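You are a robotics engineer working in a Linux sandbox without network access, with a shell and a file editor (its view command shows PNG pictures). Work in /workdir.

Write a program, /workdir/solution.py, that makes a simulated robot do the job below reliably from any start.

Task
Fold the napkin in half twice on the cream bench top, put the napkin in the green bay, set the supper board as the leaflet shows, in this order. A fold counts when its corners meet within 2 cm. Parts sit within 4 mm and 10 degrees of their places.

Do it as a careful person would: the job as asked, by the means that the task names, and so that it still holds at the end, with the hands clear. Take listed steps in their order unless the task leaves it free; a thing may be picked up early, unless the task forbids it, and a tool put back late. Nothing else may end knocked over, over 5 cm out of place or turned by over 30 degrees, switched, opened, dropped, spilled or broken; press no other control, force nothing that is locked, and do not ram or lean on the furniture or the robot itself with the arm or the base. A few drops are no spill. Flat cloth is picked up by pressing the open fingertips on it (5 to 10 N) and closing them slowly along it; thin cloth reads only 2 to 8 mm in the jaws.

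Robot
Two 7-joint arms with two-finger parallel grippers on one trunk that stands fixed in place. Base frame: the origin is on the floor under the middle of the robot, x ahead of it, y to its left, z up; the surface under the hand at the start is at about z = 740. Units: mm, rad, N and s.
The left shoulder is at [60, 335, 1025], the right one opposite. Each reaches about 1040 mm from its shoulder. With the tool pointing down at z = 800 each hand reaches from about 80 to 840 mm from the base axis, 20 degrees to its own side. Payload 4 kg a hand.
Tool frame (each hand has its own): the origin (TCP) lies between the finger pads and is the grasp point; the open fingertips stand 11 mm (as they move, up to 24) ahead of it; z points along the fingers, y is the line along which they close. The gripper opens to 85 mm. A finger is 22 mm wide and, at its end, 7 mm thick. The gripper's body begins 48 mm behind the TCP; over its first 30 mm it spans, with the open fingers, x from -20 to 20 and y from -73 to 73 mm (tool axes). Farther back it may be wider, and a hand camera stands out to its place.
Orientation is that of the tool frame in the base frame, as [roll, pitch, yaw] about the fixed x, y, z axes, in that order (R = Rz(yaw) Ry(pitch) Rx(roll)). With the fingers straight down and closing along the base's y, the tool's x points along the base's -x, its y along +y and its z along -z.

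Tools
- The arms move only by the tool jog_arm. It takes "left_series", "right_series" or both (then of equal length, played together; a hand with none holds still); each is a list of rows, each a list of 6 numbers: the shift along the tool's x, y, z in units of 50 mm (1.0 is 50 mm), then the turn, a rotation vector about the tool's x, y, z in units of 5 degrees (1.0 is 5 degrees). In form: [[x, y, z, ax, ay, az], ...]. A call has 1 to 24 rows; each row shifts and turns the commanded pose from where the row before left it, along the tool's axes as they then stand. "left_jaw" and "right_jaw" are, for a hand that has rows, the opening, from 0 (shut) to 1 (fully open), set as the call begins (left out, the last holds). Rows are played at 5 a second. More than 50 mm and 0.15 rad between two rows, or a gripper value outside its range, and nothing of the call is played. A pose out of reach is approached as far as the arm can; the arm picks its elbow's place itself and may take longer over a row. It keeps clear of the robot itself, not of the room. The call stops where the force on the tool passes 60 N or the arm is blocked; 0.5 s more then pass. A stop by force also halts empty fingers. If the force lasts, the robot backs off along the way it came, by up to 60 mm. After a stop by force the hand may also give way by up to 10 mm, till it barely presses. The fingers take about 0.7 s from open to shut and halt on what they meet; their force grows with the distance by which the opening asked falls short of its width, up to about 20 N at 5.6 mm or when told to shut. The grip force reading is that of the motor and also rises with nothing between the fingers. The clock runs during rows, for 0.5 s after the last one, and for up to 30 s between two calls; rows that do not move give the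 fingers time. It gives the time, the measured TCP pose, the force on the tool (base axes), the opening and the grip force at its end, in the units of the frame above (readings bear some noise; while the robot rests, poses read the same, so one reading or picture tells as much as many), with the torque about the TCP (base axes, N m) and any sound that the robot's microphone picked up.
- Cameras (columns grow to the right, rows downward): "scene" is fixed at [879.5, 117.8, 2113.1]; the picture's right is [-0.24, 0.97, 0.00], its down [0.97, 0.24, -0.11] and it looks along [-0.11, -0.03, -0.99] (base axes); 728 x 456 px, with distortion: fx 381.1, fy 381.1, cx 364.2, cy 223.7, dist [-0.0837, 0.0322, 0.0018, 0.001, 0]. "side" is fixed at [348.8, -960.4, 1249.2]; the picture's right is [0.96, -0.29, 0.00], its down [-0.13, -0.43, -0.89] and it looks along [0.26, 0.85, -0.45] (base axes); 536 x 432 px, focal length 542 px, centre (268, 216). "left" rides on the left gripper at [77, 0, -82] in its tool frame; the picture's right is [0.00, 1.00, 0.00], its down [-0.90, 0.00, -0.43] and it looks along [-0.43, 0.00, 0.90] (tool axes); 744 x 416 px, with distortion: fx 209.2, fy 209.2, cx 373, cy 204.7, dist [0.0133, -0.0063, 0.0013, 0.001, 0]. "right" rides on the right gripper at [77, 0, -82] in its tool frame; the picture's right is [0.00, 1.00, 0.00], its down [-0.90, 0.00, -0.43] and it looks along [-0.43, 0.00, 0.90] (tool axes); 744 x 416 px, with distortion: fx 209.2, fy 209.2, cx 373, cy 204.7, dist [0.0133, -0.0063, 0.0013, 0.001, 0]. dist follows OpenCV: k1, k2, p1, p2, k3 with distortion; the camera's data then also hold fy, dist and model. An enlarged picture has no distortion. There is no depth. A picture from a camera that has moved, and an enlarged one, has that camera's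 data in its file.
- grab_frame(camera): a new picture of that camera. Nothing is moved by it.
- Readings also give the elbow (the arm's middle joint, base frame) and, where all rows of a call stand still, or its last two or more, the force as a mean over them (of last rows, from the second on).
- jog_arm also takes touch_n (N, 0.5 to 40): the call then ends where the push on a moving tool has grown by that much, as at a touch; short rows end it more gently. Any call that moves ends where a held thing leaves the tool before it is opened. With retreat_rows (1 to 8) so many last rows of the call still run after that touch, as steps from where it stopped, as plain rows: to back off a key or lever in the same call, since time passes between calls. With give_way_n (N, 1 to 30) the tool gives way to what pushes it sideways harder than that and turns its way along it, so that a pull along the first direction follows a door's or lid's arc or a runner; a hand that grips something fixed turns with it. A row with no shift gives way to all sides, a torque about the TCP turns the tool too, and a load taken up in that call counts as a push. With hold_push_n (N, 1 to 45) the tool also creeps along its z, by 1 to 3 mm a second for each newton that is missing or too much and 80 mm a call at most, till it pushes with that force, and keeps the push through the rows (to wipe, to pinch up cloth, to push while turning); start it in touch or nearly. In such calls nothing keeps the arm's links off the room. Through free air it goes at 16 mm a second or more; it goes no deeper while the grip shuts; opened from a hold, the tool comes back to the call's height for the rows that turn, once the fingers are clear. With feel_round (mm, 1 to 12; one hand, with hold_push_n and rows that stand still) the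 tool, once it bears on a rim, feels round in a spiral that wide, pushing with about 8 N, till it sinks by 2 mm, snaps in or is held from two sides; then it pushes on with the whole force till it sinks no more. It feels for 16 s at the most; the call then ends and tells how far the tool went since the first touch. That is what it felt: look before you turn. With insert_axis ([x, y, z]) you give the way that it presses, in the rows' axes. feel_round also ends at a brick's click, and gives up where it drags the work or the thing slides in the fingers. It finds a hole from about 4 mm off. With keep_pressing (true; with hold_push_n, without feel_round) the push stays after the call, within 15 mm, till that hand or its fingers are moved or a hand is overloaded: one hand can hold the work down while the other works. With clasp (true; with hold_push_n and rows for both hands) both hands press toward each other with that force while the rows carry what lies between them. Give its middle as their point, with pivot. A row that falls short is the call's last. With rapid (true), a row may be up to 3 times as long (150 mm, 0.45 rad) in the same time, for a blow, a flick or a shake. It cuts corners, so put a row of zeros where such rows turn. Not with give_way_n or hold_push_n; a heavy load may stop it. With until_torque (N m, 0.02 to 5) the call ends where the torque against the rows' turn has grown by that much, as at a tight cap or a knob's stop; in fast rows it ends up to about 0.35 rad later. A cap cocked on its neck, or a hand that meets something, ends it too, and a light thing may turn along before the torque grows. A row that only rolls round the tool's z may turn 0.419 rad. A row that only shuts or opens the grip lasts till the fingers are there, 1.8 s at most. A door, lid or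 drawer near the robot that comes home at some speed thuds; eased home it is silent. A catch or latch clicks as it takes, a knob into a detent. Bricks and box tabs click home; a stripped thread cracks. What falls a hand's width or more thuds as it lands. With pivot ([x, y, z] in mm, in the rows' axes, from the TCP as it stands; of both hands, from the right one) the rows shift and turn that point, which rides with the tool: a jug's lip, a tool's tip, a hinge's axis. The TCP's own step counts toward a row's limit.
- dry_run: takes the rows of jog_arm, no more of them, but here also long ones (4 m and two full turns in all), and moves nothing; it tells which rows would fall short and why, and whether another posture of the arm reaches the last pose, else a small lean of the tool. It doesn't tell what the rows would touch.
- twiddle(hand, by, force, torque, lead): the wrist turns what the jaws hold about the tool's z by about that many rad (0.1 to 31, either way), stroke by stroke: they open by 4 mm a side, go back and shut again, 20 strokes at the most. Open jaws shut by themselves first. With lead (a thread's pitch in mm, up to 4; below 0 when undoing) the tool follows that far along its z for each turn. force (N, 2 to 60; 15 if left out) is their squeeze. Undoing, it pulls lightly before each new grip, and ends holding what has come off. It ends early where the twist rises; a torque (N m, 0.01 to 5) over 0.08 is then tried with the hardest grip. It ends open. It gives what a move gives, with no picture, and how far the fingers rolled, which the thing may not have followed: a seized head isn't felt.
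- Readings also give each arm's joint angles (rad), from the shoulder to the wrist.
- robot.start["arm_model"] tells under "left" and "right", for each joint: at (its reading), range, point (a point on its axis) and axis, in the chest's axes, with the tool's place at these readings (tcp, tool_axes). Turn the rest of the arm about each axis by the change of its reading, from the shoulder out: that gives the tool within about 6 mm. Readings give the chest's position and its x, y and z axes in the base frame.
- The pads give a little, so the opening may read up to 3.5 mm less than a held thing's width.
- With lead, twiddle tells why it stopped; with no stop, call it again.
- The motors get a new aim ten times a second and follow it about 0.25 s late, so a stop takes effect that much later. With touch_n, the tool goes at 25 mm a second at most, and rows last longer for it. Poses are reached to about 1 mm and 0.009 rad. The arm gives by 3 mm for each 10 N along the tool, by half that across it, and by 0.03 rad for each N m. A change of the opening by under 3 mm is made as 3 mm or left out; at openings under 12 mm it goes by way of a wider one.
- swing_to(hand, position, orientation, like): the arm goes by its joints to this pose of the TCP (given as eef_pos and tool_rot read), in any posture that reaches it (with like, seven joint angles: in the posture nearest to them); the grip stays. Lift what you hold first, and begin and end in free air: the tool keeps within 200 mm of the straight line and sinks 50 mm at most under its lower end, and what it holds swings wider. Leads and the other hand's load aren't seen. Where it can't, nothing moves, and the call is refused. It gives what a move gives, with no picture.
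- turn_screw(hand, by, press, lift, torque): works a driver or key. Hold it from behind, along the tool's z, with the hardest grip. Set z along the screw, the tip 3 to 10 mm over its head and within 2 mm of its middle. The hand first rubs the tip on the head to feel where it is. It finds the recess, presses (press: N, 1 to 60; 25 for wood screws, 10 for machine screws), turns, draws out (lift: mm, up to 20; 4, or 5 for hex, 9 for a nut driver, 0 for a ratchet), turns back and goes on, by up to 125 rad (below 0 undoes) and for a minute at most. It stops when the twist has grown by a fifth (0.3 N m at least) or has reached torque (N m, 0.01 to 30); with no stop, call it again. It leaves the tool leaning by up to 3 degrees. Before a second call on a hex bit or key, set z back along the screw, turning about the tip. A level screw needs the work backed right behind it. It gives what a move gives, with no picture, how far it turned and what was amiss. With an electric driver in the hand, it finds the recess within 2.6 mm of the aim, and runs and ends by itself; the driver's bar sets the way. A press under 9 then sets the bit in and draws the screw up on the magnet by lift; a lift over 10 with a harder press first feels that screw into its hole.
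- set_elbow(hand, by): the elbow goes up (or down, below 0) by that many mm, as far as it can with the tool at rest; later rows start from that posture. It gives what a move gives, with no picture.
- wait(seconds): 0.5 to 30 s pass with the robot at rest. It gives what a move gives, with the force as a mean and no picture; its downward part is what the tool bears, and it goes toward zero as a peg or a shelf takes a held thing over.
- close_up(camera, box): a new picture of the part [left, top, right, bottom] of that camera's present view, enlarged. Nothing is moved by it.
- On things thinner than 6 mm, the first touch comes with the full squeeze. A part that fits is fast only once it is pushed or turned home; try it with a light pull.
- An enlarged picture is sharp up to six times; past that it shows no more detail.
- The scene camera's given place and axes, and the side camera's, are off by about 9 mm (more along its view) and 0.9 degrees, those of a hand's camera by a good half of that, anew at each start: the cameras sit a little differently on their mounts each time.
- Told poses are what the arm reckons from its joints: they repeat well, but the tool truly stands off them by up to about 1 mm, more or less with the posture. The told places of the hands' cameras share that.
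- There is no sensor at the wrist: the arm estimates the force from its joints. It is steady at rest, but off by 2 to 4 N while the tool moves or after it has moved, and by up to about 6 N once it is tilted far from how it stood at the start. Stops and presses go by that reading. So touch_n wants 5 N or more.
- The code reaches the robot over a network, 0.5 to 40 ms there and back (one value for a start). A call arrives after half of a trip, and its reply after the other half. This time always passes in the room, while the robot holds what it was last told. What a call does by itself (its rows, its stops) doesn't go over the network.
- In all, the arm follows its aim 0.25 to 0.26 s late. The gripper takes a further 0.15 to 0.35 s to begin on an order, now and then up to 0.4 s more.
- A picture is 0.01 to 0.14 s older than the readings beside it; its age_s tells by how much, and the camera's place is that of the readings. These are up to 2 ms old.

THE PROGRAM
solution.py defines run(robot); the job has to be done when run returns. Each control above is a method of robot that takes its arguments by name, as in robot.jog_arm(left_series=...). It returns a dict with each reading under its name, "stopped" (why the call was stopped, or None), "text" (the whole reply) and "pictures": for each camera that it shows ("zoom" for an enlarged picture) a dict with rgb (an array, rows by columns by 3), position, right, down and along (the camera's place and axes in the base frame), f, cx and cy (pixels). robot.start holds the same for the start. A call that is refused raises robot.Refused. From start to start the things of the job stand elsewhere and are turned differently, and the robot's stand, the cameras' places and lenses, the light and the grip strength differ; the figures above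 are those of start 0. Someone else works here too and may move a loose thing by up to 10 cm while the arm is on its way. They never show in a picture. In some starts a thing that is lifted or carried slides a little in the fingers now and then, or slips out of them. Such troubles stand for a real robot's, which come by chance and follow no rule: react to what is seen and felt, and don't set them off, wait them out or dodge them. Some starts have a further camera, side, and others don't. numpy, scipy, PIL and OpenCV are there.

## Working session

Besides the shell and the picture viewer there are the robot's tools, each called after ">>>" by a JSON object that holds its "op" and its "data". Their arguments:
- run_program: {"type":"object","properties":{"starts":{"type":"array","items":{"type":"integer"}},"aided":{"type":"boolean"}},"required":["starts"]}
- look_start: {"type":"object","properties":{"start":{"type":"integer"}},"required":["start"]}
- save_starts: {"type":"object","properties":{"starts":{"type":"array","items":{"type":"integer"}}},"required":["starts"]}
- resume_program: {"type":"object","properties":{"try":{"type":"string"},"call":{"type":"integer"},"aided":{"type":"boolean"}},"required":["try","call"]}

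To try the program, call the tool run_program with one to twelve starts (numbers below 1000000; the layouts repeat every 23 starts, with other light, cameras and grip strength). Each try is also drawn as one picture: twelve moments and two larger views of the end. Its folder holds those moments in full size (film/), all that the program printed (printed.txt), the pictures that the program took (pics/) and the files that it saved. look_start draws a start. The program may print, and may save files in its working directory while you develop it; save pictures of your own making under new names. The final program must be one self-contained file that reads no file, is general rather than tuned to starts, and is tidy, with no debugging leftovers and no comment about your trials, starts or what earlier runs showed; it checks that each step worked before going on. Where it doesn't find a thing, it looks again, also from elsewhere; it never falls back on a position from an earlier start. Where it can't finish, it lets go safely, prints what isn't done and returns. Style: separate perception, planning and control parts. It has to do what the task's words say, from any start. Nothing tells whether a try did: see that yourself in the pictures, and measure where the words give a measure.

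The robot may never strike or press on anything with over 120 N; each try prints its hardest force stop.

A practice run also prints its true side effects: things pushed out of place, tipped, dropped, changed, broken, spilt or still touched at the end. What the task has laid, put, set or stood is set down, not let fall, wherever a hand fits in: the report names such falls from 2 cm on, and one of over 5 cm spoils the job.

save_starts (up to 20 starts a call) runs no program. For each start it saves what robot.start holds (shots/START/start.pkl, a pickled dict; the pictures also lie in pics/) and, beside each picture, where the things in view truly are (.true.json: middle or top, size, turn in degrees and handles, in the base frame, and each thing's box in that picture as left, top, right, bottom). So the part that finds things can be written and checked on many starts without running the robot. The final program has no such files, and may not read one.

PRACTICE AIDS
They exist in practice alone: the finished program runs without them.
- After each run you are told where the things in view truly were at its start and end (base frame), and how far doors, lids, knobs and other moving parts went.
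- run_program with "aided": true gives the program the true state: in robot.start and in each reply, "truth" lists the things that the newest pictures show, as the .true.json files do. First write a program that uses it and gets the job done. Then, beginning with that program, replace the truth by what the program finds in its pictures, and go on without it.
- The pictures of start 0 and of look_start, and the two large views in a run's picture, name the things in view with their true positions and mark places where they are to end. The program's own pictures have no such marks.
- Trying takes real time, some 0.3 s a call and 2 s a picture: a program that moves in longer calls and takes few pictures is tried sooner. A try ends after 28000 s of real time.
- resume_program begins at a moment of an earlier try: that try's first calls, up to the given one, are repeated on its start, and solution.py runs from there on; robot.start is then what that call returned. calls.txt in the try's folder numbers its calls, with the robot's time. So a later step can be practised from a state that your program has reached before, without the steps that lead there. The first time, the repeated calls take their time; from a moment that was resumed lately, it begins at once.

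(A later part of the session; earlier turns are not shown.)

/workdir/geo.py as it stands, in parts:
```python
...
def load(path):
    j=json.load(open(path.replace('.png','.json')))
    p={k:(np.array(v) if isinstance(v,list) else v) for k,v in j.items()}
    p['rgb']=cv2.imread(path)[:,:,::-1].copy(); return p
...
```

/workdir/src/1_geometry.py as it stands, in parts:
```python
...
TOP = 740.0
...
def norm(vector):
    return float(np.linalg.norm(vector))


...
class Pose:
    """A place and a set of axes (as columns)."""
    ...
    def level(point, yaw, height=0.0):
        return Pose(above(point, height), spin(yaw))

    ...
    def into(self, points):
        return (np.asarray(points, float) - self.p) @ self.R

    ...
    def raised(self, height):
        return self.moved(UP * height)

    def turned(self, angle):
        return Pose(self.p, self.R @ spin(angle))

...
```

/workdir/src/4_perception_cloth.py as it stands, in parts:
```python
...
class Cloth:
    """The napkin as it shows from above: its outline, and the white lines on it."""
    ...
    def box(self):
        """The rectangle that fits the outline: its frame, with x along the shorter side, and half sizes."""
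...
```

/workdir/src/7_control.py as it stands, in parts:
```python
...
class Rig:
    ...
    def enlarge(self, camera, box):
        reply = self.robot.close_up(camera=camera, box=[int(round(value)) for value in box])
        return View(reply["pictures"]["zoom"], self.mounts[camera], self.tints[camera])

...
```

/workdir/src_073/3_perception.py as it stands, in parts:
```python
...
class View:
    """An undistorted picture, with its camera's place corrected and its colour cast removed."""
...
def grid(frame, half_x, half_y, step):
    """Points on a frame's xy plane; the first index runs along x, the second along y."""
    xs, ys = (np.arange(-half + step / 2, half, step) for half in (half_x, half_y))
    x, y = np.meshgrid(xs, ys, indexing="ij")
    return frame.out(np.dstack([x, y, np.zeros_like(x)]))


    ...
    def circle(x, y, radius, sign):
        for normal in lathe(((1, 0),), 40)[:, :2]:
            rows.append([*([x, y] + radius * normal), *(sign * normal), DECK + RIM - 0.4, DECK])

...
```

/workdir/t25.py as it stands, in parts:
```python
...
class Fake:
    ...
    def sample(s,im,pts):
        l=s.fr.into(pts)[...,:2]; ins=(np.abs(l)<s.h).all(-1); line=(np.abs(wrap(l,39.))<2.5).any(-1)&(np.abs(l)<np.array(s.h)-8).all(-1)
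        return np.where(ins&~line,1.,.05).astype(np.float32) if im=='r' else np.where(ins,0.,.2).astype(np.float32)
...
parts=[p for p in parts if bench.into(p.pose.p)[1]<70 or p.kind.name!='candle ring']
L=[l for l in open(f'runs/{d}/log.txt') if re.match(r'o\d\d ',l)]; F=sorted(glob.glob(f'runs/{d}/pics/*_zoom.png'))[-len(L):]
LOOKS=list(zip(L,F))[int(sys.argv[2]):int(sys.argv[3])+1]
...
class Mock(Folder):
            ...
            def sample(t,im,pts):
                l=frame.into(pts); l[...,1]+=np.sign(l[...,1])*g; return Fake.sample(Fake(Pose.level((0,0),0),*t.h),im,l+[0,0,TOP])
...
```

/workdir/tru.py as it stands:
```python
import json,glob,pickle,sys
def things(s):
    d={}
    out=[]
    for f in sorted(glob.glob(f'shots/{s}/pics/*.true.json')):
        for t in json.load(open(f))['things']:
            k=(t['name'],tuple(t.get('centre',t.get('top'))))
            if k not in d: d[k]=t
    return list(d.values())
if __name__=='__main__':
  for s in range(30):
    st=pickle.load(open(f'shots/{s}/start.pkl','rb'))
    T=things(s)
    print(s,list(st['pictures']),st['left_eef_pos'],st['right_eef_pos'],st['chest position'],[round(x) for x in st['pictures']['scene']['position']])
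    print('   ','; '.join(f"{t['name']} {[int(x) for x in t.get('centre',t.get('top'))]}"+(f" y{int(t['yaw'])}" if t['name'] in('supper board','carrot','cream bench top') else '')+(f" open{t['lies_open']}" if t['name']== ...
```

```bash
cd /workdir; python3 lg.py 077; cat runs/077_start0/log.txt | cut -c1-220
```

```text
0 |00:.33 ---T141 pull |01:.57 T-TT176 pull |02:.63 T-TT207 HANG |03:.87 -TTT28 SD@99 P4.4/2.1 <3/6> F1@128 P2.8 <30> F2@156 <30> P6.0 <29> <30> DE@195
2 |00:.31 ---T158 pull MISS |01:.63 T-TT191 HANG |02:.91 TTTT16 sl |03:.94 TTTT9 SD@133 P5.3/2.3 !STOP 148 row 5 (right hand): t <278/10> F1@162 P5.7 <268/25> sm !short right [ -99.4 -190.8  11 !the napkin is out of reach
3 |00:.35 ---T151 pull |01:.57 T-TT204 HANG |02:.81 TTTT32 sl |03:.80 TTTT41 sl |04:.84 TT-T29 sl |05:.83 -TTT50 sl |06:.85 -TTT41 SD@120 !short right [ -6.6 -13.    4.1 P2.9/2.0 <12/13> F1@151 P3.5 <9> F2@179 <12> P4.1 <14> <14> DE@220
5 |00:.34 --T-145 pull MISS |01:.60 T-TT165 HANG |02:.83 TT-T51 sl |03:.88 TT-T28 sl |04:.88 TT-T30 SD@106 P1.6/2.0 <270/298> P2.0/2.0 <9/8> F1@162 P2.3 <11> F2@188 <11> P3.6 <13> <12> DE@227
7 |00:.36 -T-T158 pull |01:.64 T-TT192 HANG |02:.77 -TTT42 sl |03:.83 -TTT42 SD@91 P2.9/2.0 <238/298> P3.3/2.0 <234/269> P2.0/2.4 <104/55> F1@173 P4.8 <102> F2@199 <101> P7.7 <68> <66> DE@241
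9 |00:.32 ---T173 pull |01:.60 T-TT183 pull |02:.69 T-TT162 HANG |03:.83 TT-T27 sl |04:.94 TTTT8 SD@138 P2.9/1.4 <12/8> F1@168 P3.2 <25> F2@196 <24> P4.7 <21> <21> DE@235
10 |00:.35 ---T164 pull |01:.65 T-TT173 HANG |02:.89 TTT-23 sl |03:.95 TTTT11 SD@90 P1.5/2.4 <8/9> F1@120 P6.0 <11> F2@146 <12> P3.6 <18> <17> DE@185
13 |00:.36 ---T148 pull |01:.56 ---T141 pull |02:.87 -TT-45 pull |03:.70 TTT-126 pull |04:.74 TTT-87 sl |05:.77 TTT-91 sl |06:.78 TTT-91 HANG |07:.78 -T-T79 sl |08:.77 -T-T83 pull |09:.84 TT--77 pull |10:.84 T--T49 sl |11:.89 T--T54 HANG |12:.81 -TTT55 sl |13:.92 -TT-30 sl |14:.92 -TT-40 SD@250 P1.6/1.6 <3/2> F1@280 P6.4 <16> F2@308 <16> P4.5 <21> <17> DE@346
18 |00:.32 ---T159 pull MISS |01:.57 T-TT182 HANG |02:.87 -TT-29 sl |03:.95 TTTT12 SD@108 P2.0/2.0 <32/18> F1@137 P4.8 <31/24> sm !short right [ -8.3 -15.2   5.6 <32/25> sm P6.0 <37> F2@202 <37> P4.4 <61> <60> DE@243
22 |00:.31 ---T149 pull !STOP 46 row 19 (left hand): th |01:.48 |02:.50 T--T154 pull |03:.53 T--T132 pull |04:.57 T---127 pull |05:.50 TT--148 pull |06:.56 TT--132 pull |07:.52 TT--197 pull |08:.46 T-TT127 HANG |09:.68 -TTT98 sl |10:.69 -TTT92 sl |11:.72 -TTT100 pull MISS |12:.58 TT--188 HANG |13:.81 TT--50 sl |14:.89 -T-T41 sl |15:.89 -T-T43 pull |16:.88 TT-T45 sl |17:.89 TT-T42 HANG |18:.84 -T--36 sl |19:.93 TT-T19 sl |20:.91 TT-T11 SD@344 P1.4/2.2 <4/10> F1@373 P3.2 <35> F2@401 <36> P6.8 <25> <27> DE@441
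CAL[(209.2, 381.1)] = {'scene': ([0.0, 0.0, 0.0, 0.0, 0.0, 0.0], [-0.052, -0.009]), 'right': ([3.2165, 4.0401, 1.2711, 1.162, -1.0183, 0.3978], [-0.039, 0.005]), 'left': ([2.5074, -2.5344, 1.6987, 1.4092, 0.1521, 0.8055]
o00 t63 n37 0.33  box 171 193 | -124,272,0 -76,207,1 -176,125,4 -222,371,1 
  corners ---T [133. 107. 129.  89.] [137. 141. 100.  58.] 0.08
  strains []
  draw {'left': [[-217, 336], [-133, 504], [55, 487], [99, 287]]}
   press 0.5 [(array([ 0.8,  0.3, -0.5]), [-1.6, 0.6, 7.7], 0)]
  pinch [('left', 1.6, 19.7)]
   drawn [(array([ 0.2,  1.3, -0.4]), 1.6)]
o01 t95 n53 0.57  box 247 291 | -119,308,1 -208,322,1 28,528,2 141,251,9 
  corners T-TT [ 88. 123.  78.  90.] [ 43. 176.  46.  13.] 2.92
  strains [10.82, 7.35]
  draw {'left': [[-172, 324], [-206, 303], [-233, 274], [-250, 238]]}
   press 0.1 [(array([ 0.7,  0.3, -0.8]), [-2.6, 0.3, 8.8], 0)]
  pinch [('left', 2.1, 4.5)]
   drawn [(array([-0.2, -0.7,  0.1]), 2.1)]
o02 t122 n68 0.63  box 273 296 | -181,259,1 -284,224,5 -141,494,2 110,314,6 
  corners T-TT [ 84. 130.  81.  90.] [ 23. 207.  17.   4.] 1.35
  strains [10.97, 0.17]
  lay [-149.5  244.5] 157 run 330 0.23
  draw {'right': [[-251, 236], [-156, 166], [-114, 103], [-318, 187]], 'left': [[-132, 460], [-49, 388], [-24, 320], [-228, 404]]}
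   press -1.1 [(array([ 0.4,  0.1, -0.9]), [-4.7, -1.1, 6.2], 34)]
  pinch [('right', 3.2, 2.4)]
   press 0.4 [(array([ 0.6,  0. , -0.8]), [-2.4, -1.6, 6.6], 0)]
  pinch [('left', 2.1, 20.0)]
   drawn [(array([-1.1, -0.4, -0.8]), 2.1), (array([-0.4,  1.6,  1.5]), 2.1)]
o03 t194 n99 0.87  box 290 292 | -92,37,2 -353,174,2 -241,441,16 33,321,8 
  corners -TTT [84. 93. 84. 68.] [28.  7.  6. 12.] 0.12
SPREAD 99
  spots [[-116.0, -4.0], [117.0, -0.0]] [22.9  0. ] [[-158,-149,2],[-137,145,2],[153,149,16],[153,-152,8]]
   press 1.35 [(array([ 1.7,  1.6, -0.3]), [-3.1, -1.0, 6.6], 23), (array([ 0.1,  0.2, -0.8]), [-0.9, 1.2, 7.2], 0)]
  pleat [('right', 4.4, 4.0), ('left', 2.1, 20.2)]
g00 n111
g01 n112
  legs1 1.0 [[130.0, 137.0], [139.0, 146.0]] [[126.0, 126.0], [136.0, 134.0]] [[-166,-127,2],[-152,129,2],[162,137,4],[148,-142,5]]
  at [2.1, 2.1] s00  z 34 35 24 24 10:5 32:31 [[-163,1,34],[-161,5,35],[153,21,24],[149,-10,24]]
  at [2.1, 2.1] s01  z 28 28 19 21 10:7 32:41 [[-161,-185,28],[-160,-178,28],[151,-157,19],[151,-198,21]]
  at [2.1, 2.1] s02  z 9 6 1 7 10:3 32:6 [[-165,-49,9],[-166,-49,6],[150,-64,1],[149,-65,7]]
o04 t254 n128 0.47  box 149 305 | -187,71,9 -187,70,6 -47,353,1 -46,352,7 10:3 32:6
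  after1 [[-165,-49,9],[-166,-49,6],[150,-64,1],[149,-65,7]]
FOLD1 128
  strip [20.   0.1] -1 [[53,-158,6],[54,-159,3],[55,157,-2],[56,157,4]]
   press 0.8 [(array([ 0.9,  0.2, -5.5]), [-3.7, 0.7, 8.4], 0)]
  pleat [('left', 2.8, 3.2)]
g02 n140
  legs2 [128. 132.] [124. 132.] [[62,-126,6],[64,-129,3],[65,134,-2],[67,124,7]]
g03 n143
  lifted 2.8 [ 91. 113.] [[67,-89,6],[68,-91,3],[63,117,-2],[68,98,2]]
  hang 0 2.8 1 s03  z -110 -113 -133 -108 10:9 20:26 21:22 30:30 31:23 32:34
o05 t300 n156 0.23  box 136 172 | -307,284,1 -308,284,1 -335,285,1 -306,285,10 10:1 20:28 21:27 30:9 31:9 32:30
  after2 [[76,60,1],[75,61,1],[76,88,1],[77,59,10]]
FOLD2 156
  delivery left [-113.1  200.     0. ] [-162.7 -128.8   22. ] -90
   press 0.5 [(array([ 0.3, -0.3, -3.9]), [-1.0, -0.3, 3.9], 0)]
o06 t313 n165 0.23  box 137 171 | -138,298,1 -141,297,1 -166,309,1 -138,300,10 10:3 20:30 21:28 30:9 31:10 32:31
   press 0.4 [(array([  2. ,   0.1, -14.9]), [-1.4, 0.0, 3.4], 0)]
  pleat [('left', 6.0, 7.1)]
   s04 z 1 1 1 4 10:9 20:34 21:28 30:13 31:5 32:28
   3.9 s05 z 13 14 13 18 10:12 20:31 21:26 30:15 31:7 32:32
o07 t351 n186 0.18  box 109 156 | -56,-14,13 -68,-13,13 -71,11,13 -66,-17,16 10:12 20:30 21:25 30:11 31:5 32:30
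  in bay [ 0.3 -8.4] -6
   press 0.2 [(array([-0. , -0.3, -5.5]), [-1.1, 0.4, 2.7], 3)]
o08 t363 n195 0.20  box 118 165 | -54,-13,13 -65,-13,13 -68,11,13 -59,-17,20 10:11 20:29 21:25 30:9 31:10 32:31
DONE 195
```

```bash
cd /workdir; sed -n 1,140p src/3_perception.py
```

```text
# ======================================================================================
# Perception
# ======================================================================================

LEVER = 200.0   # turns are fitted as arcs at this radius, so that all unknowns are in mm


class View:
    """An undistorted picture, with its camera's place corrected and its colour cast removed."""

    def __init__(self, picture, mount, tint):
        axes = np.array([picture[key] for key in ("right", "down", "along")]).T
        self.told = Pose(np.array(picture["position"], float), rot(rotvec(axes)))
        self.f = picture["f"]
        self.centre = np.array([picture["cx"], picture["cy"]])
        self.rgb = np.asarray(picture["rgb"], np.float32)
        soft = cv2.GaussianBlur(self.rgb + 6, (0, 0), 1.0)
        self.red = np.log(soft[..., 0] / soft[..., 1]) - np.float32(tint[0])
        self.yellow = np.log(soft[..., 1] / soft[..., 2]) - np.float32(tint[1])
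        self.light = np.log(soft.mean(2))
        self.remount(mount)

    def remount(self, mount):
        self.eye = self.told @ Pose(mount[:3], rot(mount[3:6] / LEVER))

    def project(self, points):
        local = self.eye.into(points)
        return self.centre + self.f * local[..., :2] / np.maximum(local[..., 2:], 1.0)

    def rays(self, pixels):
        pixels = np.asarray(pixels, float)
        ones = np.ones(pixels.shape[:-1] + (1,))
        return np.concatenate([(pixels - self.centre) / self.f, ones], -1) @ self.eye.R.T

    def ground(self, pixels, z):
        """Where the rays of these pixels pass the height z."""
        rays = self.rays(pixels)
        reach = (z - self.eye.p[2]) / np.minimum(rays[..., 2], -0.05)
        return self.eye.p + rays * reach[..., None]

    def pixel_size(self, point):
        return self.eye.into(point)[2] / self.f

    def sample(self, image, points):
        """The image at a two-dimensional array of points; nan outside the picture."""
        pixels = np.clip(self.project(points), -9, 9999).astype(np.float32)
        return cv2.remap(np.asarray(image, np.float32), pixels[..., 0], pixels[..., 1],
                         cv2.INTER_LINEAR, borderValue=np.nan)

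    def mask(self, colour):
        red, yellow = self.red, self.yellow
        if colour == "orange":
            mask = (red > 0.36) & (yellow > 0.4) & (yellow < 2.3 * red) & (red + yellow > 0.9)
        elif colour == "gold":
            mask = (yellow > 0.45) & (yellow > 2.4 * red) & (red > 0)
        elif colour == "green":
            mask = red < -0.15
        elif colour == "red":
            mask = (red > 0.55) & (yellow < 0.25) | (red > 0.33) & (yellow < 0.02)
        elif colour == "filling":
            size = int(17 * self.f / (self.eye.p[2] - TOP - 20)) | 1
            crust, shine = (cv2.morphologyEx(image, cv2.MORPH_CLOSE, np.ones((size, size), np.uint8),
                                             borderType=cv2.BORDER_CONSTANT, borderValue=0)
                            for image in (yellow, self.light))
            darker = shine - self.light
            mask = (crust > 0.33) & (red > -0.07) & (darker > np.where(yellow < 0.6 * crust, 0.2, 0.55))
        else:
            mask = (red > 0.2) & (red < 0.55) & (yellow < 0.95 * red) & (yellow > -0.12)
        return mask.astype(np.uint8)


def grid(frame, half_x, half_y, step):
    """Points on a frame's xy plane; the first index runs along x, the second along y."""
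    xs, ys = (np.arange(-half + step / 2, half, step) for half in (half_x, half_y))
    x, y = np.meshgrid(xs, ys, indexing="ij")
    return frame.out(np.dstack([x, y, np.zeros_like(x)]))


def disc(diameter):
    size = 2 * int(diameter / 2) + 1
    return cv2.getStructuringElement(cv2.MORPH_ELLIPSE, (size, size))


# ---------------------------------------------------------------- bench and board

def find_board(view):
    """The rough pose of the board from its square green bay, or None."""
    best, best_area = None, 0.8 * (2 * BAY_HALF) ** 2
    for contour in cv2.findContours(view.mask("green"), cv2.RETR_EXTERNAL, cv2.CHAIN_APPROX_NONE)[0]:
        outline = view.ground(contour[:, 0], TOP + DECK + 5)[:, :2].astype(np.float32)
        middle, sides, degrees = cv2.minAreaRect(outline)
        area = cv2.contourArea(outline)
        if area > best_area and max(abs(side - 2 * BAY_HALF) for side in sides) < 22:
            best, best_area = (middle, np.radians(degrees)), area
    if best is None:
        return None

    def wood(yaw):
        points = grid(Pose.level(above(best[0]) + 205 * toward(yaw), yaw, DECK), 90, 90, 10)
        red, yellow = view.sample(view.red, points), view.sample(view.yellow, points)
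        return np.mean((red > 0.15) & (red < 0.5) & (yellow > 0.19))

    yaw = max(best[1] + np.arange(4) * np.pi / 2, key=wood)
    if wood(yaw) < 0.45:
        return None
    return Pose.level(above(best[0]) - BAY_MIDDLE[0] * toward(yaw), yaw)


def bench_colour(view, board):
    """The usual colour round the board, which is that of the bench top."""
    points = grid(board, 380, 260, 8)
    local = np.abs(board.into(points))
    outside = (local[..., 0] > BOARD_HALF[0] + 20) | (local[..., 1] > BOARD_HALF[1] + 20)
    red, yellow, light = (view.sample(image, points)[outside]
                          for image in (view.red, view.yellow, view.light))
    usable = light > np.nanmedian(light) - 0.25
    colours = np.c_[red[usable], yellow[usable]]
    colour = np.median(colours, 0)
    for reach in (0.08, 0.04, 0.03):
        near = np.abs(colours - colour).max(1) < reach
        colour = colours[near].mean(0) if near.any() else colour
    return colour


def find_bench(view, board):
    """The bench's frame: x points away from the robot across the top, y along it."""
    red, yellow = bench_colour(view, board)
    cream = ((np.abs(cv2.GaussianBlur(view.red, (0, 0), 1.2) - red) < 0.045)
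             & (np.abs(cv2.GaussianBlur(view.yellow, (0, 0), 1.2) - yellow) < 0.05))

    def best_at(yaw, step):
        points = grid(Pose.level(board.p, yaw), 700, 1150, step)
        votes = np.nan_to_num(view.sample(cream, points) - 0.5)
        votes[np.all(np.abs(board.into(points)[..., :2]) < BOARD_HALF, -1)] = 0.5
        size = tuple(int(round(side / step)) for side in BENCH_SIZE[::-1])
        score = cv2.boxFilter(votes, -1, size, borderType=cv2.BORDER_CONSTANT)
        index = np.unravel_index(np.argmax(score), score.shape)
        shift = [-step / 2 * (1 - count % 2) for count in size[::-1]] + [0]
        return score[index], Pose.level(points[index] + spin(yaw) @ shift, yaw)
```

```bash
cd /workdir; cat > t30.py <<'EOF'
# offline: looks of a run (o-lines) -> (line, View, true corners)
import sys,re,os,glob,json,pickle
os.chdir('/workdir'); src=''.join(open(f).read() for f in sorted(glob.glob('src/[1-4]*.py')))
def DBG(*a): pass
exec(compile(src,'src','exec'))
from tru import things
def pic(path):
    j=json.load(open(path.replace('.png','.json'))); j['rgb']=cv2.imread(path)[:,:,::-1].copy(); return j
def looks(d):
    L=open(f'runs/{d}/log.txt').read().split('\n'); s=int(d.split('start')[1])
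    b=[t for t in things(s%23) if t['name']=='cream bench top'][0] if s>29 else [t for t in things(s) if t['name']=='cream bench top'][0]
    bench=Pose.level(b['top'],np.radians(b['yaw']+90))
    cal=eval([l for l in L if l.startswith('CAL')][0].split('] = ')[1])
    calls=open(f'runs/{d}/calls.txt').read().split('\n')
    zs=[int(c.split()[0].rstrip(':.')) for c in calls if 'close_up' in c]; cams=[re.search(r'(left|right|scene|side)',c).group(1) for c in calls if 'close_up' in c]
    F=sorted(glob.glob(f'runs/{d}/pics/*_zoom.png')); assert len(F)==len(zs),(len(F),len(zs))
    out=[];stage=0
    for l in L:
        w=l.split()
        if w and w[0] in('SPREAD','FOLD1','FOLD2','DONE'): stage={'SPREAD':1,'FOLD1':2,'FOLD2':3,'DONE':4}[w[0]]
        if re.match(r'[og]\d\d ',l):
            n=int([x for x in w if re.match(r'n\d+$',x)][0][1:]); i=min(range(len(zs)),key=lambda i:abs(zs[i]-n))
            C=bench.out(np.array([[float(x) for x in t.split(',')] for t in l.split('|')[1].split()[:4]])) if '|' in l and l.split('|')[1].strip() else None
            out.append(dict(name=w[0],line=l,stage=stage,C=C,view=(lambda i=i:View(pic(F[i]),np.array(cal[cams[i]][0]),cal[cams[i]][1])),bench=bench,cam=cams[i]))
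    return out
def ortho(v,fr,half,step):
    pts=grid(fr,half,half,step)[::-1,::-1]
    return np.nan_to_num(np.dstack([v.sample(v.rgb[...,k],pts) for k in (2,1,0)])).astype(np.uint8).copy()
def tile(ims,cols,path='v/m.png'):
    ims=list(ims)
    while len(ims)%cols: ims.append(ims[0]*0)
    cv2.imwrite(path,np.vstack([np.hstack(ims[i:i+cols]) for i in range(0,len(ims),cols)]))
def mx(c): return int(max(np.linalg.norm(a-b) for a in c for b in c))
EOF
head -5 runs/077_start0/calls.txt | cut -c1-200; grep -c close_up runs/077_start0/calls.txt; grep close_up runs/077_start0/calls.txt | tail -3 | cut -c1-200; ls runs/077_start0/pics/*_zoom.png | wc -l
```

```text
1 5.6 s jog_arm
2 6.9 s jog_arm
3 12.2 s jog_arm
4 13.5 s jog_arm
5 13.5 s close_up
30
180 342.4 s close_up
186 351.9 s close_up
195 363.9 s close_up
30
```

```bash
cd /workdir; ls runs/077_start0/pics | tail -5; cat $(ls runs/077_start0/pics/*_zoom.json | tail -1)
```

```text
216_zoom.png
222_zoom.json
222_zoom.png
232_zoom.json
232_zoom.png
{"position": [731.2, 59.7, 1080.1], "right": [-0.3767, -0.9263, 0.0048], "down": [-0.8865, 0.3621, 0.2878], "along": [-0.2683, 0.1042, -0.9576], "f": 364.5, "cx": 373.5, "cy": 358.8, "age_s": 0.134}
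```

```bash
cd /workdir; python3 - <<'EOF'
s=open('t30.py').read()
s=s.replace("cams=[re.search(r'(left|right|scene|side)',c).group(1) for c in calls if 'close_up' in c]","cams=['right' if s%23 in (5,19) else 'left']*len(zs)")
open('t30.py','w').write(s)
EOF
cat > t31.py <<'EOF'
from t30 import *
ims=[]
for s in (0,3,5,9,10,13,18,22):
    L=[l for l in looks(f'077_start{s}') if l['C'] is not None and mx(l['C'])<150]
    for l in (L[0],L[-1]):
        v=l['view'](); C=l['C']; h=C[:,2].mean()-TOP+3
        c=Cloth(v,Pose.level(C.mean(0),0,h),300); fr,hf=c.box()
        fr=max([fr.turned(k*np.pi/2) for k in range(4)],key=lambda f:-f.into(C.mean(0))[:2].sum()); fr=fr.raised(h)
        im=ortho(v,fr,110,0.6)
        for i,q in enumerate(fr.into(C)): cv2.circle(im,(int((110-q[1])/.6),int((110-q[0])/.6)),3,(0,255,0),-1)
        cv2.putText(im,f"{s} {l['name']} gap {mx(C)} {2*hf.round()}",(4,16),0,.5,(0,0,0),2); ims.append(im)
tile(ims,4)
EOF
python3 t31.py
```

```text
(no output)
```

View /workdir/v/m.png

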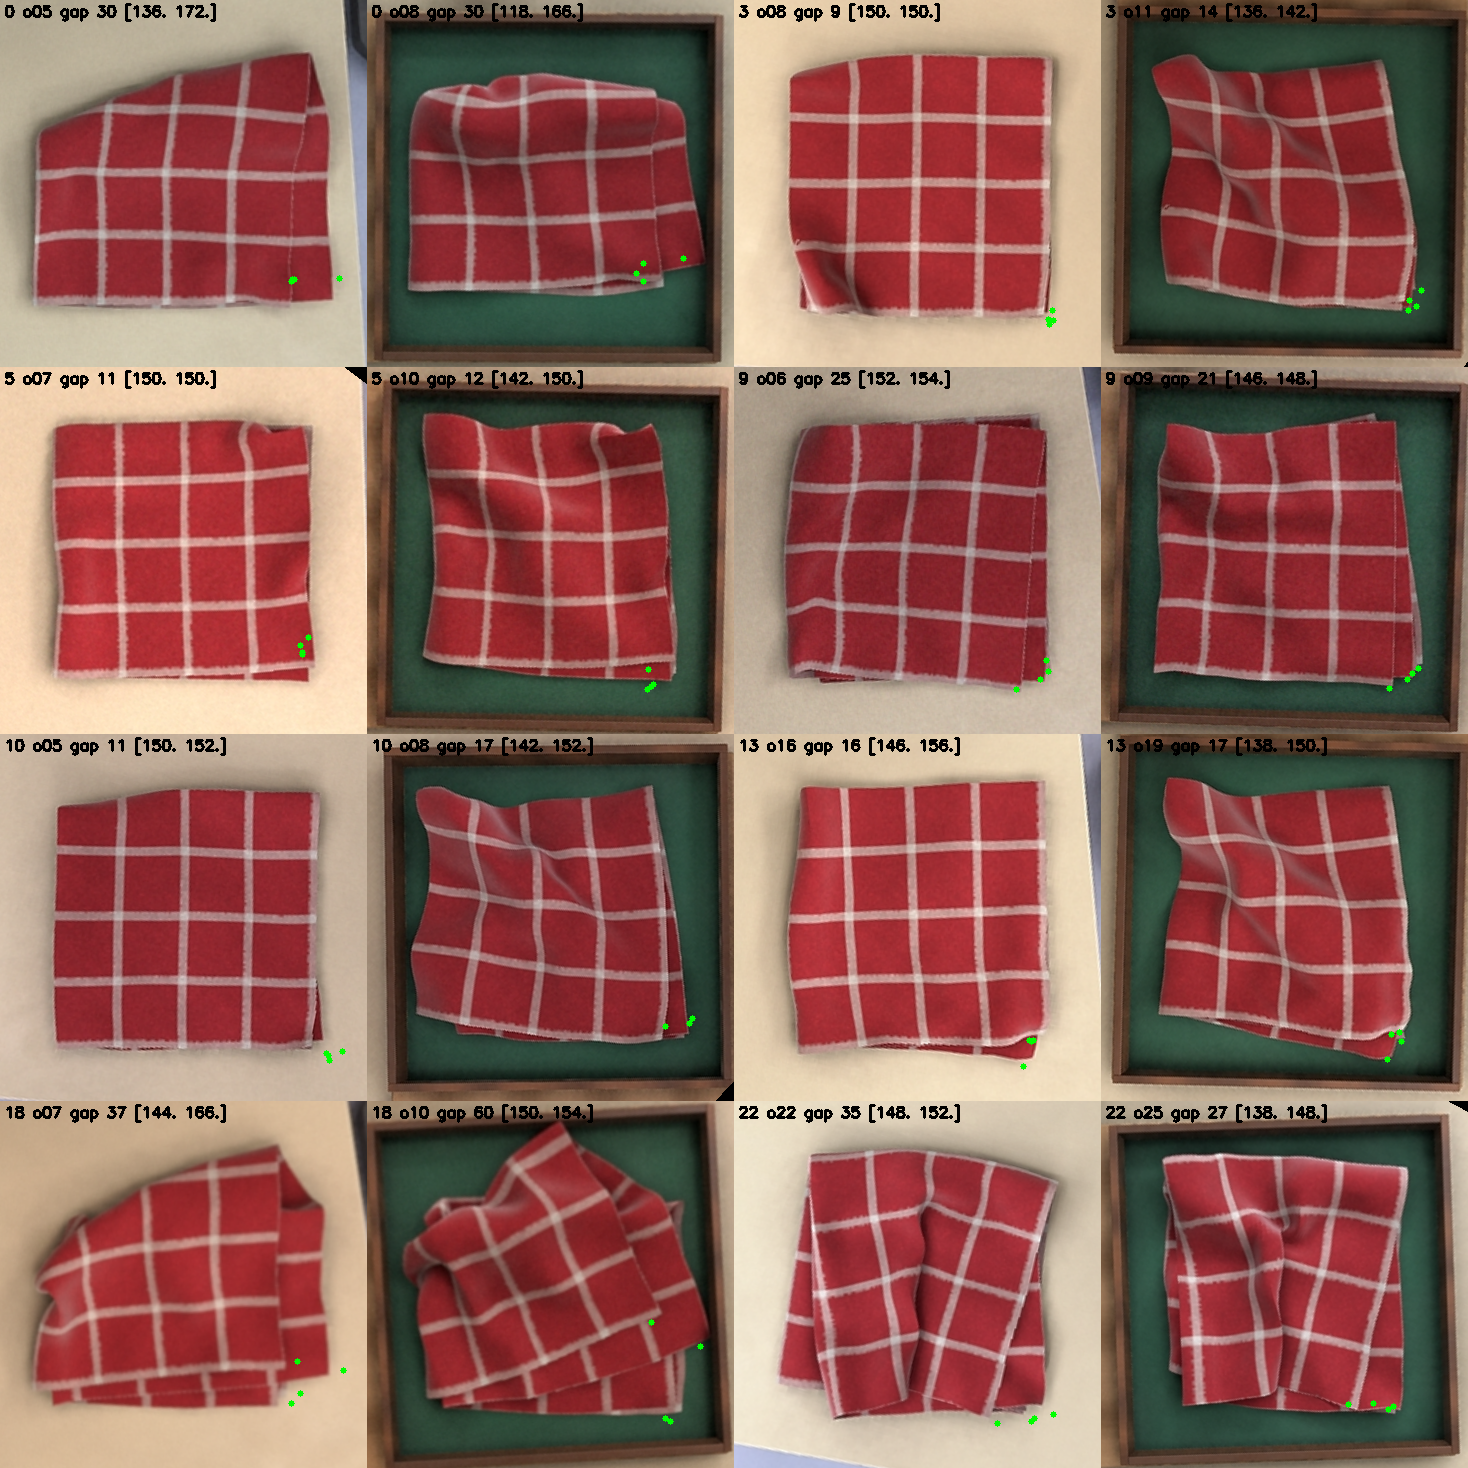

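```bash
cd /workdir; grep -H -E "lifted|legs2" runs/077_start*/log.txt | sed 's/runs.077_start//; s/.log.txt//' | cut -c1-130; cat > t31.py <<'EOF'
from t30 import *
ims=[]
for s in (0,3,5,9,10,13,18,22):
    L=[l for l in looks(f'077_start{s}') if l['name'][0]=='g' and l['stage']==2]
    for l in L[-2:]:
        im=l['view']().rgb[:,140:-140,::-1].astype(np.uint8); im=cv2.resize(im,(375,336),interpolation=cv2.INTER_AREA)
        cv2.putText(im,f"{s} {l['name']}",(4,16),0,.5,(0,0,0),2); ims.append(im)
tile(ims,4)
EOF
python3 t31.py
```

```text
0:  legs2 [128. 132.] [124. 132.] [[62,-126,6],[64,-129,3],[65,134,-2],[67,124,7]]
0:  lifted 2.8 [ 91. 113.] [[67,-89,6],[68,-91,3],[63,117,-2],[68,98,2]]
10:  legs2 [128. 125.] [126. 130.] [[65,-126,6],[66,-127,-2],[59,124,-2],[59,118,9]]
10:  lifted 2.8 [92. 92.] [[67,-89,6],[69,-89,-2],[69,86,-2],[69,80,7]]
13:  legs2 [125. 129.] [121. 125.] [[63,123,-2],[64,-117,1],[63,-122,1],[62,119,-2]]
13:  lifted 2.9 [91. 99.] [[63,97,-2],[66,-86,1],[65,-92,1],[63,93,-2]]
18:  legs2 [125. 127.] [120. 140.] [[60,-122,2],[84,-99,3],[55,141,-2],[62,120,0]]
18:  legs2 [129. 123.] [123. 135.] [[64,-126,2],[86,-101,3],[43,143,-2],[51,118,0]]
18:  lifted 2.4 [ 90. 114.] [[69,-87,2],[88,-62,3],[49,115,-2],[57,82,-1]]
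2:  legs2 [139. 117.] [ 90. 100.] [[81,-101,-2],[-114,53,-2],[45,96,10],[47,68,8]]
22:  legs2 [124. 128.] [134. 128.] [[71,124,-2],[60,-120,7],[58,-130,-2],[74,120,-2]]
22:  lifted 2.9 [ 97. 100.] [[70,97,-2],[66,-90,2],[65,-98,-2],[73,94,-2]]
3:  legs2 [123. 123.] [124. 102.] [[65,-124,1],[70,-118,-2],[55,77,-1],[61,62,-2]]
3:  lifted 3.2 [94. 68.] [[66,-93,0],[69,-90,-2],[59,40,0],[64,27,2]]
5:  legs2 [127. 133.] [127. 128.] [[59,-124,7],[61,-130,-2],[64,124,-1],[57,129,2]]
5:  lifted 2.3 [ 95. 102.] [[60,-91,7],[62,-97,-2],[60,99,-1],[52,103,2]]
7:  legs2 [128. 125.] [113. 114.] [[80,-124,-2],[-7,-162,-2],[40,90,-2],[81,119,-2]]
7:  lifted 3.3 [93. 87.] [[86,-98,-2],[-3,-144,-2],[32,66,-2],[68,87,-2]]
9:  legs2 [123. 121.] [121. 126.] [[66,-121,9],[73,-125,-2],[68,122,-1],[71,111,0]]
9:  lifted 3.2 [90. 98.] [[69,-85,8],[75,-90,-2],[76,90,-1],[78,76,-1]]
```

View /workdir/v/m.png

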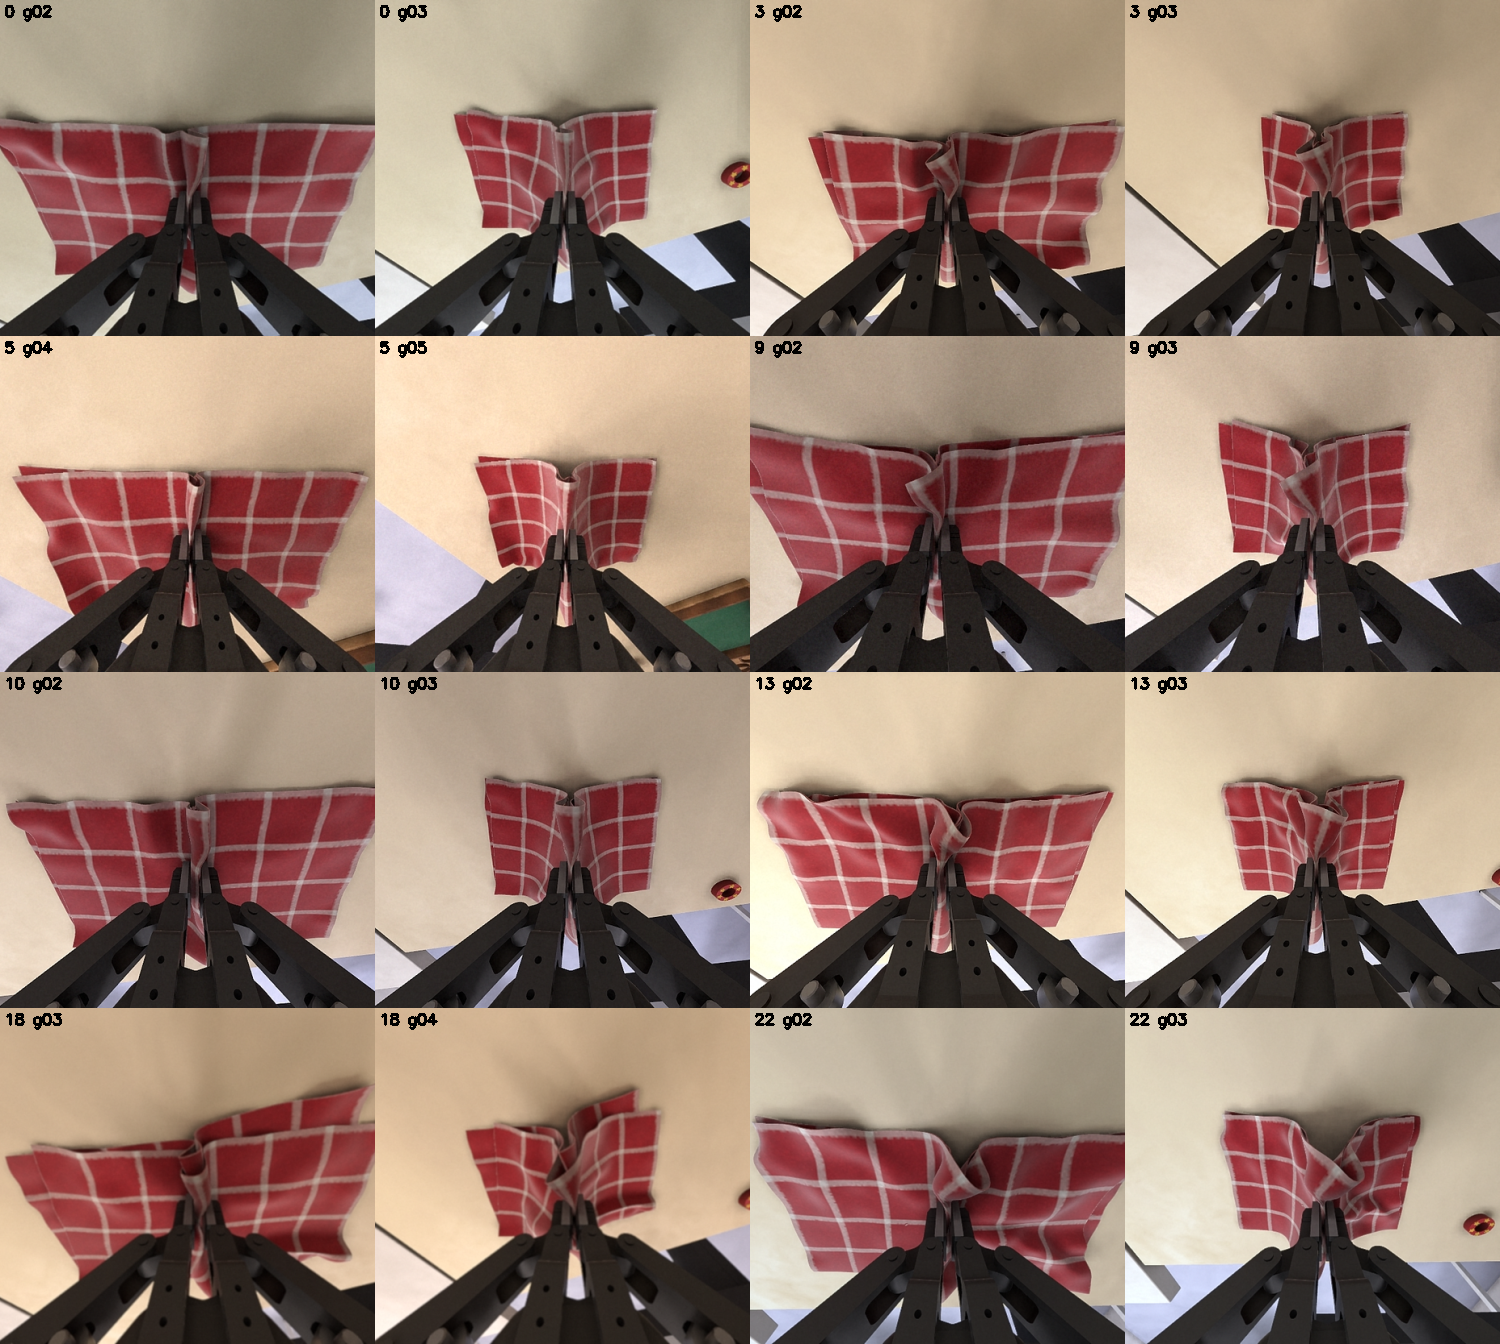

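```bash
cd /workdir; for s in 0 5 9 10 13 22 3; do echo "== $s"; grep -E "after1|  strip|lifted|hang|after2" runs/077_start$s/log.txt | cut -c1-130; done; sed -n 1,75p src/5_planning.py
```

```text
== 0
  after1 [[-165,-49,9],[-166,-49,6],[150,-64,1],[149,-65,7]]
  strip [20.   0.1] -1 [[53,-158,6],[54,-159,3],[55,157,-2],[56,157,4]]
  lifted 2.8 [ 91. 113.] [[67,-89,6],[68,-91,3],[63,117,-2],[68,98,2]]
  hang 0 2.8 1 s03  z -110 -113 -133 -108 10:9 20:26 21:22 30:30 31:23 32:34
  after2 [[76,60,1],[75,61,1],[76,88,1],[77,59,10]]
== 5
  after1 [[156,48,10],[160,49,1],[-150,57,2],[-155,50,5]]
  strip [20.   1.9] 0 [[54,-155,7],[55,-160,-2],[61,151,-1],[54,156,2]]
  lifted 2.3 [ 95. 102.] [[60,-91,7],[62,-97,-2],[60,99,-1],[52,103,2]]
  hang 0 2.3 1 s03  z -109 -112 -105 -110 10:23 20:37 21:16 30:41 31:24 32:19
  after2 [[75,72,1],[79,72,2],[80,72,5],[70,77,8]]
== 9
  after1 [[-164,-50,10],[-161,-59,2],[153,-64,2],[146,-68,3]]
  strip [20.  -1.6] -2 [[54,-157,7],[63,-154,-1],[55,161,-1],[59,154,0]]
  lifted 3.2 [90. 98.] [[69,-85,8],[75,-90,-2],[76,90,-1],[78,76,-1]]
  hang 0 3.2 2 s03  z -103 -111 -101 -83 10:21 20:34 21:18 30:49 31:38 32:22
  after2 [[74,69,1],[81,69,1],[85,64,5],[89,49,4]]
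== 10
  after1 [[-163,-60,9],[-160,-61,1],[152,-62,1],[147,-63,9]]
  strip [20.  -0.6] -1 [[56,-157,6],[58,-155,-2],[51,157,-2],[52,153,6]]
  lifted 2.8 [92. 92.] [[67,-89,6],[69,-89,-2],[69,86,-2],[69,80,7]]
  hang 1 2.8 1 s03  z -103 -111 -106 -108 10:12 20:15 21:13 30:46 31:37 32:36
  after2 [[80,-70,12],[81,-73,7],[88,-67,5],[79,-69,1]]
== 13
  after1 [[154,-60,1],[-149,-65,2],[-152,-63,2],[151,-60,1]]
  strip [20.   0.1] 1 [[58,153,-2],[58,-150,-1],[57,-153,-1],[57,149,-2]]
  lifted 2.9 [91. 99.] [[63,97,-2],[66,-86,1],[65,-92,1],[63,93,-2]]
  hang 0 2.9 1 s03  z -98 -97 -103 -103 10:14 20:18 21:8 30:12 31:16 32:19
  after2 [[74,69,2],[75,68,1],[89,61,1],[74,67,2]]
== 22
  after1 [[161,-63,3],[-149,-64,5],[-155,-57,1],[157,-65,1]]
  strip [20.   1.3] 2 [[62,155,0],[54,-155,2],[46,-160,-2],[64,151,-2]]
  lifted 2.9 [ 97. 100.] [[70,97,-2],[66,-90,2],[65,-98,-2],[73,94,-2]]
  hang 1 2.5 1 s03  z -104 -95 -93 -111 10:47 20:47 21:24 30:13 31:40 32:45
  after2 [[71,-64,11],[51,-69,14],[83,-58,3],[72,-62,10]]
== 3
  after1 [[-141,-53,1],[-131,-59,1],[127,-55,2],[116,-63,1]]
  strip [20.  11.5] -2 [[59,-158,-2],[64,-147,-2],[50,111,-1],[57,100,-2]]
  lifted 3.2 [94. 68.] [[66,-93,0],[69,-90,-2],[59,40,0],[64,27,2]]
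  hang 1 3.2 1 s03  z -108 -114 -110 -107 10:7 20:16 21:13 30:27 31:25 32:14
  after2 [[81,-74,5],[82,-77,2],[84,-74,2],[83,-68,1]]
# ======================================================================================
# Planning
# ======================================================================================

OPENING = 85.0
WRIST = 310.0       # from the TCP back to the wrist
REACH = 715.0       # the farthest that the wrist should be from the shoulder
PAD = 11.0          # half a finger's width
HOVER = 75.0        # how far over its grasp a hand stops to look
SPARE = 12.0        # how much wider than a part the fingers open


def tip_length(opening):
    """How far the fingertips stand ahead of the TCP."""
    return float(np.interp(opening, (0, 25, 42, 64, 85), (23.9, 23.9, 22.0, 17.6, 11.0)))


def tool_axes(side, lean=0.0, roll=0.0):
    """Fingers down and the camera toward `side`; a lean points the fingers that way too."""
    return spin(side) @ rot([roll, 0, 0]) @ rot([0, -lean, 0]) @ np.diag([1.0, -1.0, -1.0])


class Arm:
    """What an arm can reach."""

    def __init__(self, model, chest):
        self.shoulder = np.array(model["point"][1]) + chest
        self.roll_sign = np.sign(np.dot(model["axis"][6], model["tool_axes"][2]))

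    def stretch(self, pose):
        return norm(pose.out([0, 0, -WRIST]) - self.shoulder)

    def reaches(self, *poses):
        return all(self.stretch(pose) < REACH for pose in poses)

    def outward(self, point):
        return bearing(point - self.shoulder)

    def way(self, start, goal, last_joint):
        """Poses from start to goal that roll the wrist the way which keeps it off its stops."""
        change = Rotation.from_matrix(start.R.T @ goal.R).as_quat()
        twist = wrap(2 * np.arctan2(change[2], change[3]))
        swing = rotvec(start.R.T @ goal.R @ spin(-twist))
        drift = wrap(self.outward(goal.p) - self.outward(start.p))
        twist = min((twist, twist - np.sign(twist) * 2 * np.pi),
                    key=lambda turn: abs(last_joint + self.roll_sign * (turn + drift)))
        count = int(1 + np.hypot(twist, norm(swing)) / 0.28)
        return [Pose(start.p + share * (goal.p - start.p), start.R @ rot(share * swing) @ spin(share * twist))
                for share in np.arange(1, count + 1) / count]

    def rest_pose(self):
        side = np.sign(self.shoulder[1]) * 0.75
        return Pose(above(self.shoulder + 370 * toward(side), 360), tool_axes(side, 0.2))

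    def vantage(self, camera, point, distance, turn=0.0, lean=0.44, aim=0.12):
        """A tool pose whose camera faces the point from about this far, leaning as much as it must."""
        side = self.outward(point)
        for extra in np.arange(0, 0.9, 0.04):
            axes = rot(-(lean + extra) * toward(side + np.pi / 2)) @ tool_axes(side + turn)
            sight = axes @ camera.R @ unit([0, -aim, 1])
            pose = Pose(point - distance * sight - axes @ camera.p, axes)
            if self.reaches(pose):
                break
        while not self.reaches(pose):
            pose = pose.moved(-10 * toward(side))
        return pose


def gripper_points(opening):
    """Points on the outside of the fingers, the gripper's body and the camera, in the tool frame."""
    tip, half = tip_length(opening), opening / 2
    sections = [(PAD, half, tip), (PAD, half + 7, tip), (PAD, half + 12, tip - 12), (PAD, half + 13, tip - 30),
                (18, half + 28, tip - 48), (20, 25, -48), (20, 73, -55), (38, 60, -90)]
    points = [(sx * x, sy * y, z) for x, y, z in sections for sx in (-1, 0, 1) for sy in (-1, 1)]
    points += [(x, y, z) for x, z in ((50, -72), (75, -64), (100, -72)) for y in (-24, 0, 24)]
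```

```bash
cd /workdir; cat > t31.py <<'EOF'
from t30 import *
ims=[]
for s in (0,3,5,9,10,13,18,22,7,2):
    L=[l for l in looks(f'077_start{s}') if l['C'] is not None and l['stage']==1][-1:]
    for l in L:
        v=l['view'](); C=l['C']; h=5
        c=Cloth(v,Pose.level(C.mean(0),0,h),380); fr,hf=c.box()
        fr=min([fr.turned(k*np.pi) for k in range(2)],key=lambda f:f.into(C.mean(0))[0]).raised(h)
        im=ortho(v,fr,185,0.74)[110:-110]
        for i,q in enumerate(fr.into(C)): cv2.circle(im,(int((185-q[1])/.74),int((185-q[0])/.74)-110),3,(0,255,0),-1)
        cv2.putText(im,f"{s} {l['name']} {l['line'].split('|')[1].split()[4:]} {2*hf.round()}",(4,16),0,.5,(0,0,0),2); ims.append(im)
tile(ims,3)
EOF
python3 t31.py
```

```text
(no output)
```

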